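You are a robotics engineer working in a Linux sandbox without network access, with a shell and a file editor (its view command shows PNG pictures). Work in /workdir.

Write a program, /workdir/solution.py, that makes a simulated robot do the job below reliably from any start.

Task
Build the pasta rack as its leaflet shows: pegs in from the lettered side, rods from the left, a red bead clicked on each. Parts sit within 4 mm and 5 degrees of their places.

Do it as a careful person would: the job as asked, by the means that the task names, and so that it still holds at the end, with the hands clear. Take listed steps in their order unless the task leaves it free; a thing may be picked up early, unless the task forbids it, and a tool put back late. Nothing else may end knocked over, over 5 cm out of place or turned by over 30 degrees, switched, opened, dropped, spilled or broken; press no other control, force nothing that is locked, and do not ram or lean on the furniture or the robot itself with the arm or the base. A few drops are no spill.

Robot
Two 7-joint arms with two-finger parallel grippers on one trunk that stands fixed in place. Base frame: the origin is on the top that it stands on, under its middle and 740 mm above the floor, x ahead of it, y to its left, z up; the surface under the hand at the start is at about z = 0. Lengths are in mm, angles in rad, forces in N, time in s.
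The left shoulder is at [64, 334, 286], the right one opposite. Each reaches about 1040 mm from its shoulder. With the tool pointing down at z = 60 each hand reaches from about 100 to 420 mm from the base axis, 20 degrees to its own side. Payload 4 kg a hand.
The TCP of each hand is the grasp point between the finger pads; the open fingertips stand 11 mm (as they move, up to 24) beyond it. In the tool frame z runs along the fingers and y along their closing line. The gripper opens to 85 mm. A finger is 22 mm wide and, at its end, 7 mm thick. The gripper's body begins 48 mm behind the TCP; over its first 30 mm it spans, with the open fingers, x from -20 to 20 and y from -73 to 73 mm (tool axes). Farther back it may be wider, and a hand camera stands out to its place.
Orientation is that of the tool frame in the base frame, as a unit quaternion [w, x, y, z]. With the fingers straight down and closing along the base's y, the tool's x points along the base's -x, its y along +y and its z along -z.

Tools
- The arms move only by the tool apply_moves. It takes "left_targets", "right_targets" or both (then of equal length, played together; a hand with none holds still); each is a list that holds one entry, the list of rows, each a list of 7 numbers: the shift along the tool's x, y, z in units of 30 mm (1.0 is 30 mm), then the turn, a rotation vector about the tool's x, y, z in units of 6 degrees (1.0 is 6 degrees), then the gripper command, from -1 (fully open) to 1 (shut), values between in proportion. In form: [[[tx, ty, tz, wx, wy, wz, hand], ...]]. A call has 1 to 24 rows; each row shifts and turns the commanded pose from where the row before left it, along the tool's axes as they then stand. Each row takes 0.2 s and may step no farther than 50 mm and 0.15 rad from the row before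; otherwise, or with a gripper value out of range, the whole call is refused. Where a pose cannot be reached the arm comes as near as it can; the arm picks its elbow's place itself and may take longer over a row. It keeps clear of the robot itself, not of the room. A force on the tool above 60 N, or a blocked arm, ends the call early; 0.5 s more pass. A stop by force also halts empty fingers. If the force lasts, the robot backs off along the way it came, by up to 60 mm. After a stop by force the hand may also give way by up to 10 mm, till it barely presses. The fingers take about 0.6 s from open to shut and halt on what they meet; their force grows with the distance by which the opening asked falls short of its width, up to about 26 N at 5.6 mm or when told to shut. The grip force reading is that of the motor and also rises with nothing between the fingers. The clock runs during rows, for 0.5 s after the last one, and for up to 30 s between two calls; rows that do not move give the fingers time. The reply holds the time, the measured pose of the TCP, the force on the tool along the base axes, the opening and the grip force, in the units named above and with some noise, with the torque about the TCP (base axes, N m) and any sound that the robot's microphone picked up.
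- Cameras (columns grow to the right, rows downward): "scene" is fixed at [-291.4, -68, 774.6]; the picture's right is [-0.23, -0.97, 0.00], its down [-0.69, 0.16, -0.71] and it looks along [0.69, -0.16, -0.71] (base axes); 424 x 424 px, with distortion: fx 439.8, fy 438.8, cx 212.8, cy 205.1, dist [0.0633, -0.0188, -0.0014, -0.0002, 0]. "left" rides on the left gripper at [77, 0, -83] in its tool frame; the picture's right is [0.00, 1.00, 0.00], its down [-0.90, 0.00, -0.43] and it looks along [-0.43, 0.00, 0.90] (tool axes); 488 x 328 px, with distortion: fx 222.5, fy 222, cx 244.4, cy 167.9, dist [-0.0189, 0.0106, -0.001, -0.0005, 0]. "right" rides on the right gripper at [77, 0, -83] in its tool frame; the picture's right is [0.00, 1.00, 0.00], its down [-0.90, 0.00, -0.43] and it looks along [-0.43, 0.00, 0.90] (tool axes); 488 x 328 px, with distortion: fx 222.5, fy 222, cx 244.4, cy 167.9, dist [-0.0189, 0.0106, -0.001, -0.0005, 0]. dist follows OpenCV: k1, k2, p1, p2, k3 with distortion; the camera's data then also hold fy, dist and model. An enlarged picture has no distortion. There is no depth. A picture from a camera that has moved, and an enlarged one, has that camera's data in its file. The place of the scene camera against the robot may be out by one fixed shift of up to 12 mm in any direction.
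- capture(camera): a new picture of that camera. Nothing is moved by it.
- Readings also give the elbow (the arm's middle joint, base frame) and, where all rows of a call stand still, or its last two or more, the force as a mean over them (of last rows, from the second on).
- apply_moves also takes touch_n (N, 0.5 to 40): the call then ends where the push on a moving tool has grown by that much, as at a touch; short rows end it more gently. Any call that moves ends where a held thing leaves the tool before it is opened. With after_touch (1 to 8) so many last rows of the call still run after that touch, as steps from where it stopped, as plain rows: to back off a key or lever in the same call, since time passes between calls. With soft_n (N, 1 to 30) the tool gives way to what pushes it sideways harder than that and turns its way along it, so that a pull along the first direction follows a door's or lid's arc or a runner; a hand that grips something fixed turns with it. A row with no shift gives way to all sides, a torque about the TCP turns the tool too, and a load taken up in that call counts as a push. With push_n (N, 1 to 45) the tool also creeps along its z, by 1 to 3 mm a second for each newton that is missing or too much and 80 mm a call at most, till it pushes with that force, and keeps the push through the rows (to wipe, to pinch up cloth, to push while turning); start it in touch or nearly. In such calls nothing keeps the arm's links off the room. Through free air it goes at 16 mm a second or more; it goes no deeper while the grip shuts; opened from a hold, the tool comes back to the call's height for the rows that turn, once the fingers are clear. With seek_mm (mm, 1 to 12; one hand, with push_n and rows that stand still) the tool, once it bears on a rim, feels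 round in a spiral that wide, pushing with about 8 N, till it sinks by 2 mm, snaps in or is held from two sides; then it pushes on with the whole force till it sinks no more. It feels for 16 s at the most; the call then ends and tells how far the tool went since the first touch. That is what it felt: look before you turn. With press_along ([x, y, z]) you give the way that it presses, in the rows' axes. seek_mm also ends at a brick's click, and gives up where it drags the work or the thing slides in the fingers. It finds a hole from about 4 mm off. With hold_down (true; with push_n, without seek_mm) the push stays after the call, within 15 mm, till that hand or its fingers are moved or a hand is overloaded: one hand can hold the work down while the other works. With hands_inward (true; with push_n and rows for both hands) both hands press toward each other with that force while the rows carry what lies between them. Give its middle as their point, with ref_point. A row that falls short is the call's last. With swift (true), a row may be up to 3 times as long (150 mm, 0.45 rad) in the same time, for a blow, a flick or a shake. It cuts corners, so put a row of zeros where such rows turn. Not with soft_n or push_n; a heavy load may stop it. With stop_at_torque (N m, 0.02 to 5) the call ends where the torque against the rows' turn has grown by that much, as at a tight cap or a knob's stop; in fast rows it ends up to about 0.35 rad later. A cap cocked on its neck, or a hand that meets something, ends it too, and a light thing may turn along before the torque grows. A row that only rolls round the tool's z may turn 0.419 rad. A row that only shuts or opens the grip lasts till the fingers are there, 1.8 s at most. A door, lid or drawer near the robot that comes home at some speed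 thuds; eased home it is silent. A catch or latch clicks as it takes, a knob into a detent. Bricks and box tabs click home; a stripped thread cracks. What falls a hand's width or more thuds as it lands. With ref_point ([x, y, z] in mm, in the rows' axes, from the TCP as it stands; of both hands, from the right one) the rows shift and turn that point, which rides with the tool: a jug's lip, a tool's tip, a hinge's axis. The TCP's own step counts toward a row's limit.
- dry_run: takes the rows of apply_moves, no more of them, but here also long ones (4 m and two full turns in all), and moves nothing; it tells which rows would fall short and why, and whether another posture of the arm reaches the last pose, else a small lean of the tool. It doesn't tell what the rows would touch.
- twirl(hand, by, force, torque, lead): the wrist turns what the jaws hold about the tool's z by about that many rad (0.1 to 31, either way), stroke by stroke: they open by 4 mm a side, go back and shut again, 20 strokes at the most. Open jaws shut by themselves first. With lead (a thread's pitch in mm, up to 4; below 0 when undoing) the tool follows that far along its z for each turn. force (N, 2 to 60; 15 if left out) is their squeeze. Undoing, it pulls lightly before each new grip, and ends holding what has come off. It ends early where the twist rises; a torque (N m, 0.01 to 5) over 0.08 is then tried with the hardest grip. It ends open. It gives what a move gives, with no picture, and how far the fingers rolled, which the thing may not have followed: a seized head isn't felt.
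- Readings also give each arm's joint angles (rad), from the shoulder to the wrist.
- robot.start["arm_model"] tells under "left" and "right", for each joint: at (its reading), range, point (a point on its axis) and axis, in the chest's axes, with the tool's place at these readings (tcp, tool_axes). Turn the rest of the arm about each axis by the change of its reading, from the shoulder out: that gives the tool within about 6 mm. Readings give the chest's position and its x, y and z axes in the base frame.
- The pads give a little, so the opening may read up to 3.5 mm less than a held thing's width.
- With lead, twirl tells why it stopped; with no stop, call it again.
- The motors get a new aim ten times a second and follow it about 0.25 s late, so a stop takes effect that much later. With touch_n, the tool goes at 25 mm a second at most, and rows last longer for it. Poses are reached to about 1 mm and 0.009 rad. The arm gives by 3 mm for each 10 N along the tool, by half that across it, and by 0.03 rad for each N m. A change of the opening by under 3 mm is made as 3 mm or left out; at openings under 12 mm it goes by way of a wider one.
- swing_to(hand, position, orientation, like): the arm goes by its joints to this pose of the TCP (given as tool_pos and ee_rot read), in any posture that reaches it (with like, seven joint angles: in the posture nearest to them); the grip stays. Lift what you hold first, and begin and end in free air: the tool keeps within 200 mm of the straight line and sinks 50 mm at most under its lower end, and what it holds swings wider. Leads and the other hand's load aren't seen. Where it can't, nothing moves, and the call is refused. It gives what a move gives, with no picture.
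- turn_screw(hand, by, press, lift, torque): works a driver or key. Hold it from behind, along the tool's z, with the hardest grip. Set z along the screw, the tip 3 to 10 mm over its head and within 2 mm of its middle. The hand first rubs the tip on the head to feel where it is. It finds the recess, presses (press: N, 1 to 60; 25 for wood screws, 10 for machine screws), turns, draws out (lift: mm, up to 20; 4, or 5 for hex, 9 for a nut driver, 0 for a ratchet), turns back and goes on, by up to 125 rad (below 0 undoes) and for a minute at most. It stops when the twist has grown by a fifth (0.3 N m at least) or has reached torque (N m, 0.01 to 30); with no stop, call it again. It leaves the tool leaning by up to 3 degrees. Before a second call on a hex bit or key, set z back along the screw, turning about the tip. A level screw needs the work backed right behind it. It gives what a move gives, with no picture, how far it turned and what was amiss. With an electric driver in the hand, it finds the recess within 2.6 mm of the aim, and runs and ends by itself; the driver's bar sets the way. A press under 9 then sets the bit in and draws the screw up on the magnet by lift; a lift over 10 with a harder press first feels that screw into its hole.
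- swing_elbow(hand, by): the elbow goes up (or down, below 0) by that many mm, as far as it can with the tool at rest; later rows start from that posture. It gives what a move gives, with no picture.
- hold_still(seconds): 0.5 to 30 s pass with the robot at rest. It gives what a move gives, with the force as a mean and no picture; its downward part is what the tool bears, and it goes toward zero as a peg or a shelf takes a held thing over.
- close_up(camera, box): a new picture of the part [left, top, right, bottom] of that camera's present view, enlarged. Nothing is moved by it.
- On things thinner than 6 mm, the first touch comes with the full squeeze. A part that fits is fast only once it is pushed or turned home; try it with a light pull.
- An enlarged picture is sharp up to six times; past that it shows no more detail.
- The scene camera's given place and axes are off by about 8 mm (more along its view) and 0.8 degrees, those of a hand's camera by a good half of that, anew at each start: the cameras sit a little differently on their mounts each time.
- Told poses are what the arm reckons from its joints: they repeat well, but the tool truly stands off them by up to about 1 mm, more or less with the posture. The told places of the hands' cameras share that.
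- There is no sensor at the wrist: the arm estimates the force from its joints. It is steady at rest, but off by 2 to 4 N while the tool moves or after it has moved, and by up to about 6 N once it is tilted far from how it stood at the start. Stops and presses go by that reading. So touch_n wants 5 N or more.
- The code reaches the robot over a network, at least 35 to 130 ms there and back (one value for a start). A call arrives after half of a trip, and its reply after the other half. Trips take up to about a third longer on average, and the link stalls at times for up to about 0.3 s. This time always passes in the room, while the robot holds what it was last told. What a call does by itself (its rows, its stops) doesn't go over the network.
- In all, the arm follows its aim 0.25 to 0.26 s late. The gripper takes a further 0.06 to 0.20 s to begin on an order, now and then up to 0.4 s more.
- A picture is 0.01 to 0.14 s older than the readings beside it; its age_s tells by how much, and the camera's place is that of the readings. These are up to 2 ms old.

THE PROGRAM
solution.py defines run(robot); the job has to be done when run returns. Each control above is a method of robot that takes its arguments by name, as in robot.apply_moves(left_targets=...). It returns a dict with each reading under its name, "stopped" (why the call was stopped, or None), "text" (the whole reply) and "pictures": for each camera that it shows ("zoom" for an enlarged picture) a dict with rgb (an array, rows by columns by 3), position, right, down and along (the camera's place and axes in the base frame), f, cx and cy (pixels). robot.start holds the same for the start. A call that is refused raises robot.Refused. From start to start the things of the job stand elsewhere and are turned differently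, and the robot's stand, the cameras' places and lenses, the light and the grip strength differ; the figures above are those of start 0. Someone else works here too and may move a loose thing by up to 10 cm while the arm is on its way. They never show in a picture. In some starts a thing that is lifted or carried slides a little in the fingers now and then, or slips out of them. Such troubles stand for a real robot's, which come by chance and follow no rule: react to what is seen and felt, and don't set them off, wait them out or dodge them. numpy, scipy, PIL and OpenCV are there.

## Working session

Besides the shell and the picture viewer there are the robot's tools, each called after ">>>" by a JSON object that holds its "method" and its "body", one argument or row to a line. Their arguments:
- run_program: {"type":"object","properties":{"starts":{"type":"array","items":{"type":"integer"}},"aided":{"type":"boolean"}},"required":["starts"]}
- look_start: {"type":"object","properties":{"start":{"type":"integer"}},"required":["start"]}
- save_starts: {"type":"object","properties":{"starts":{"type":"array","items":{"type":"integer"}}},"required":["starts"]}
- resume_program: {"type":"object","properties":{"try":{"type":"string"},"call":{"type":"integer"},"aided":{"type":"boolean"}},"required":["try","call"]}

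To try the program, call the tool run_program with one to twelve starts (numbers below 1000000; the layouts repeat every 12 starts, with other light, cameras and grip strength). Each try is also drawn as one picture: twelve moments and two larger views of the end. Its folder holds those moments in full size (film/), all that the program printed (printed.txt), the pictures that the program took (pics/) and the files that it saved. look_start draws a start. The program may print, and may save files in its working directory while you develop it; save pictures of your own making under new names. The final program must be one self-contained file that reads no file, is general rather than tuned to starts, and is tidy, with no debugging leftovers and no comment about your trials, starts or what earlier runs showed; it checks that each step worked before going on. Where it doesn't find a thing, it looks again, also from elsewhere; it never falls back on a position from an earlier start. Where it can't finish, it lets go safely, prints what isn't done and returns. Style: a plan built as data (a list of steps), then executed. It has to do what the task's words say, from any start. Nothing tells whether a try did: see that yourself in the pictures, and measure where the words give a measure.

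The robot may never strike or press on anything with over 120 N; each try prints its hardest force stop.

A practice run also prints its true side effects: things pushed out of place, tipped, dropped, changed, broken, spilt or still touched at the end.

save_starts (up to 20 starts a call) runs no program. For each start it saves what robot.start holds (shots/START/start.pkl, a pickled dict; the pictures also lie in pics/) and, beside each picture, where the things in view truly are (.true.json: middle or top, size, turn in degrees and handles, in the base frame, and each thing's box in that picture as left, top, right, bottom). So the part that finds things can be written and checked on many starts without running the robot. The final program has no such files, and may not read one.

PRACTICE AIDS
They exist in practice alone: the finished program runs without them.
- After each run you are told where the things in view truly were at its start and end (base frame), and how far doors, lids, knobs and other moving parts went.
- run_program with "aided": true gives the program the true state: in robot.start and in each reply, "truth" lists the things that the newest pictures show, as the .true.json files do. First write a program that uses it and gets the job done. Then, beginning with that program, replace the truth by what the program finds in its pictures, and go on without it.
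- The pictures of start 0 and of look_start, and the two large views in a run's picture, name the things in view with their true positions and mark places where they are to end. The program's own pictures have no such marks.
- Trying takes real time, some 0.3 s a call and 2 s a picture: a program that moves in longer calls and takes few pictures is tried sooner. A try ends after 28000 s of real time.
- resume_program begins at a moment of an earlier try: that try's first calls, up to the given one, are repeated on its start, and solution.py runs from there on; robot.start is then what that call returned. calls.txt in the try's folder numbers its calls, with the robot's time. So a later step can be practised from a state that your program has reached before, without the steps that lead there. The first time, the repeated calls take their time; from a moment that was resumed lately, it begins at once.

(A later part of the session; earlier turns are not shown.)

View /tmp/m.png

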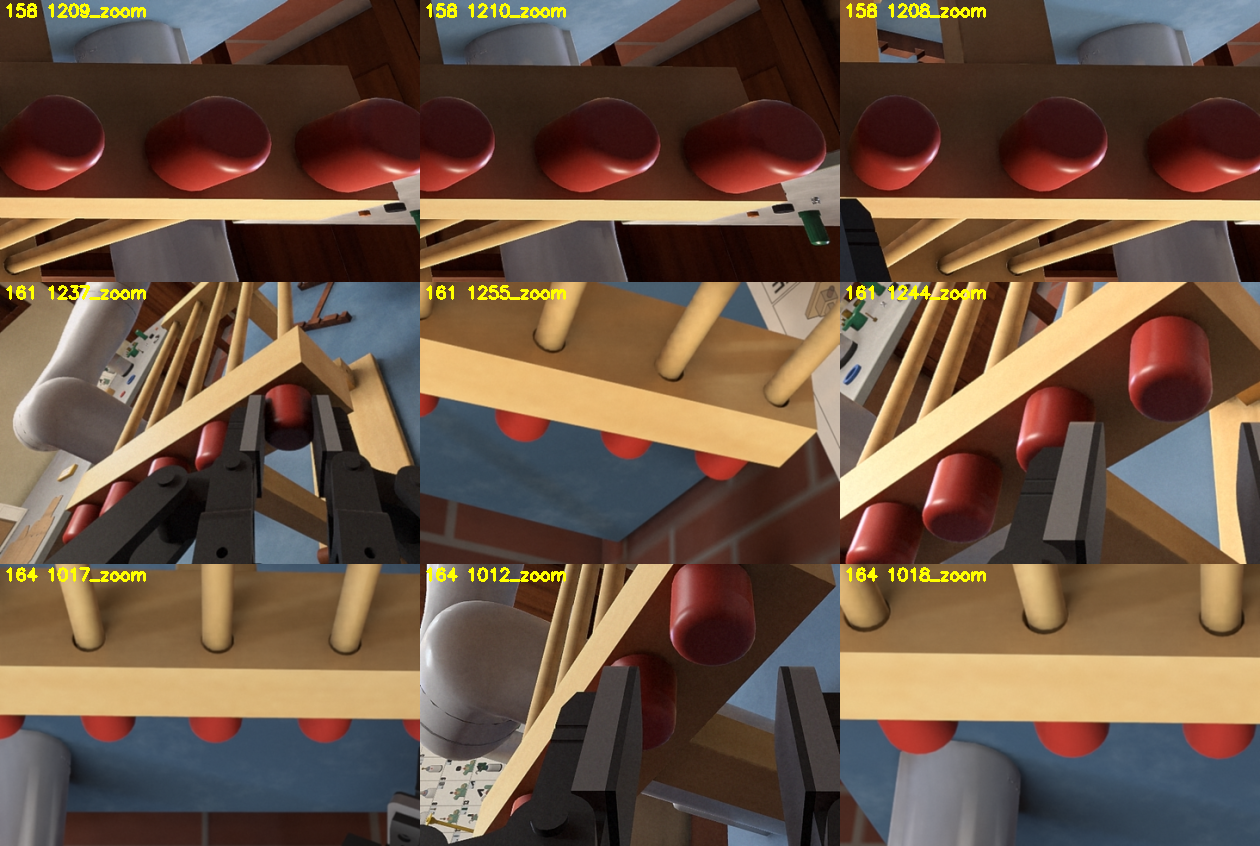

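```bash
cd /workdir; python - <<'EOF'
import glob,cv2,numpy as np
d='runs/063_start158'
files=sorted((f for f in glob.glob(d+'/pics/*.png') if not f.split('/')[-1].startswith('000_')),key=lambda f:int(f.split('/')[-1].split('_')[0]))
files=[f for f in files if 1198<=int(f.split('/')[-1].split('_')[0])<=1207][-6:]
ims=[]
for f in files:
    im=cv2.resize(cv2.imread(f),(420,282),interpolation=cv2.INTER_AREA); cv2.putText(im,f.split('/')[-1][:-4],(4,16),0,.55,(0,255,255),2); ims.append(im)
ims+=[np.zeros_like(ims[0])]*(6-len(ims))
cv2.imwrite('/tmp/m.png',np.vstack([np.hstack(ims[:3]),np.hstack(ims[3:])]))
EOF
cmp solution.py runs/063_start167/solution.py && echo "solution.py is the file that was tried"; grep -cE "note\(|pickle|open\(|truth|RESUME" solution.py; grep -c "left the tool\|slipped out" runs/063_start*/printed.txt
```

```text
solution.py is the file that was tried
0
runs/063_start156/printed.txt:0
runs/063_start157/printed.txt:0
runs/063_start158/printed.txt:1
runs/063_start159/printed.txt:2
runs/063_start160/printed.txt:0
runs/063_start161/printed.txt:0
runs/063_start162/printed.txt:3
runs/063_start163/printed.txt:0
runs/063_start164/printed.txt:0
runs/063_start165/printed.txt:1
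runs/063_start166/printed.txt:0
runs/063_start167/printed.txt:1
```

View /tmp/m.png

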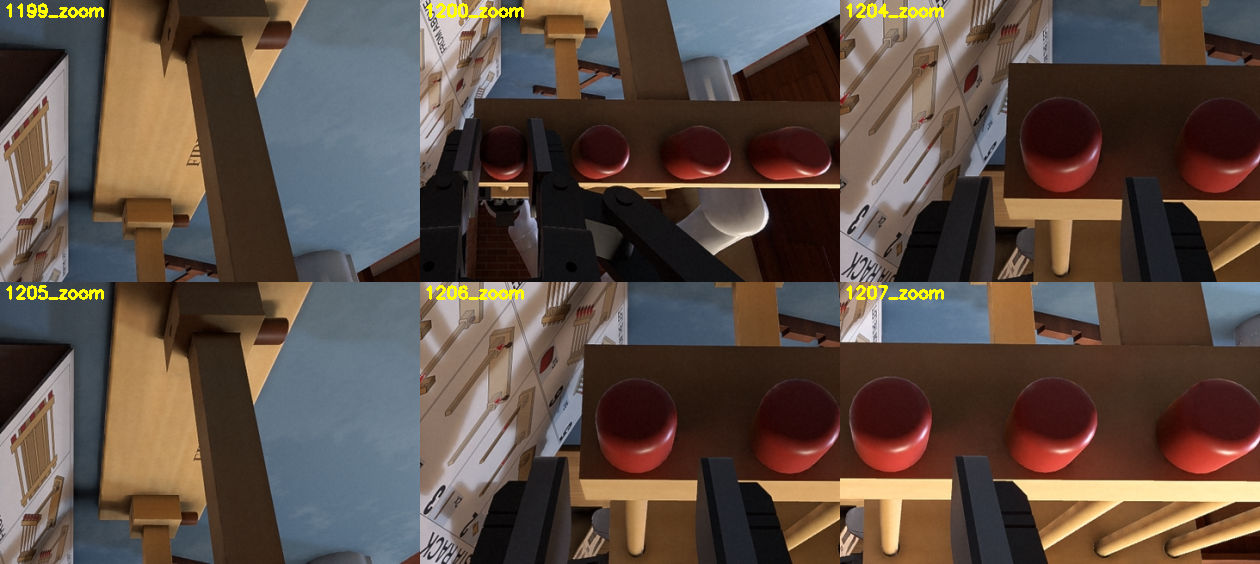

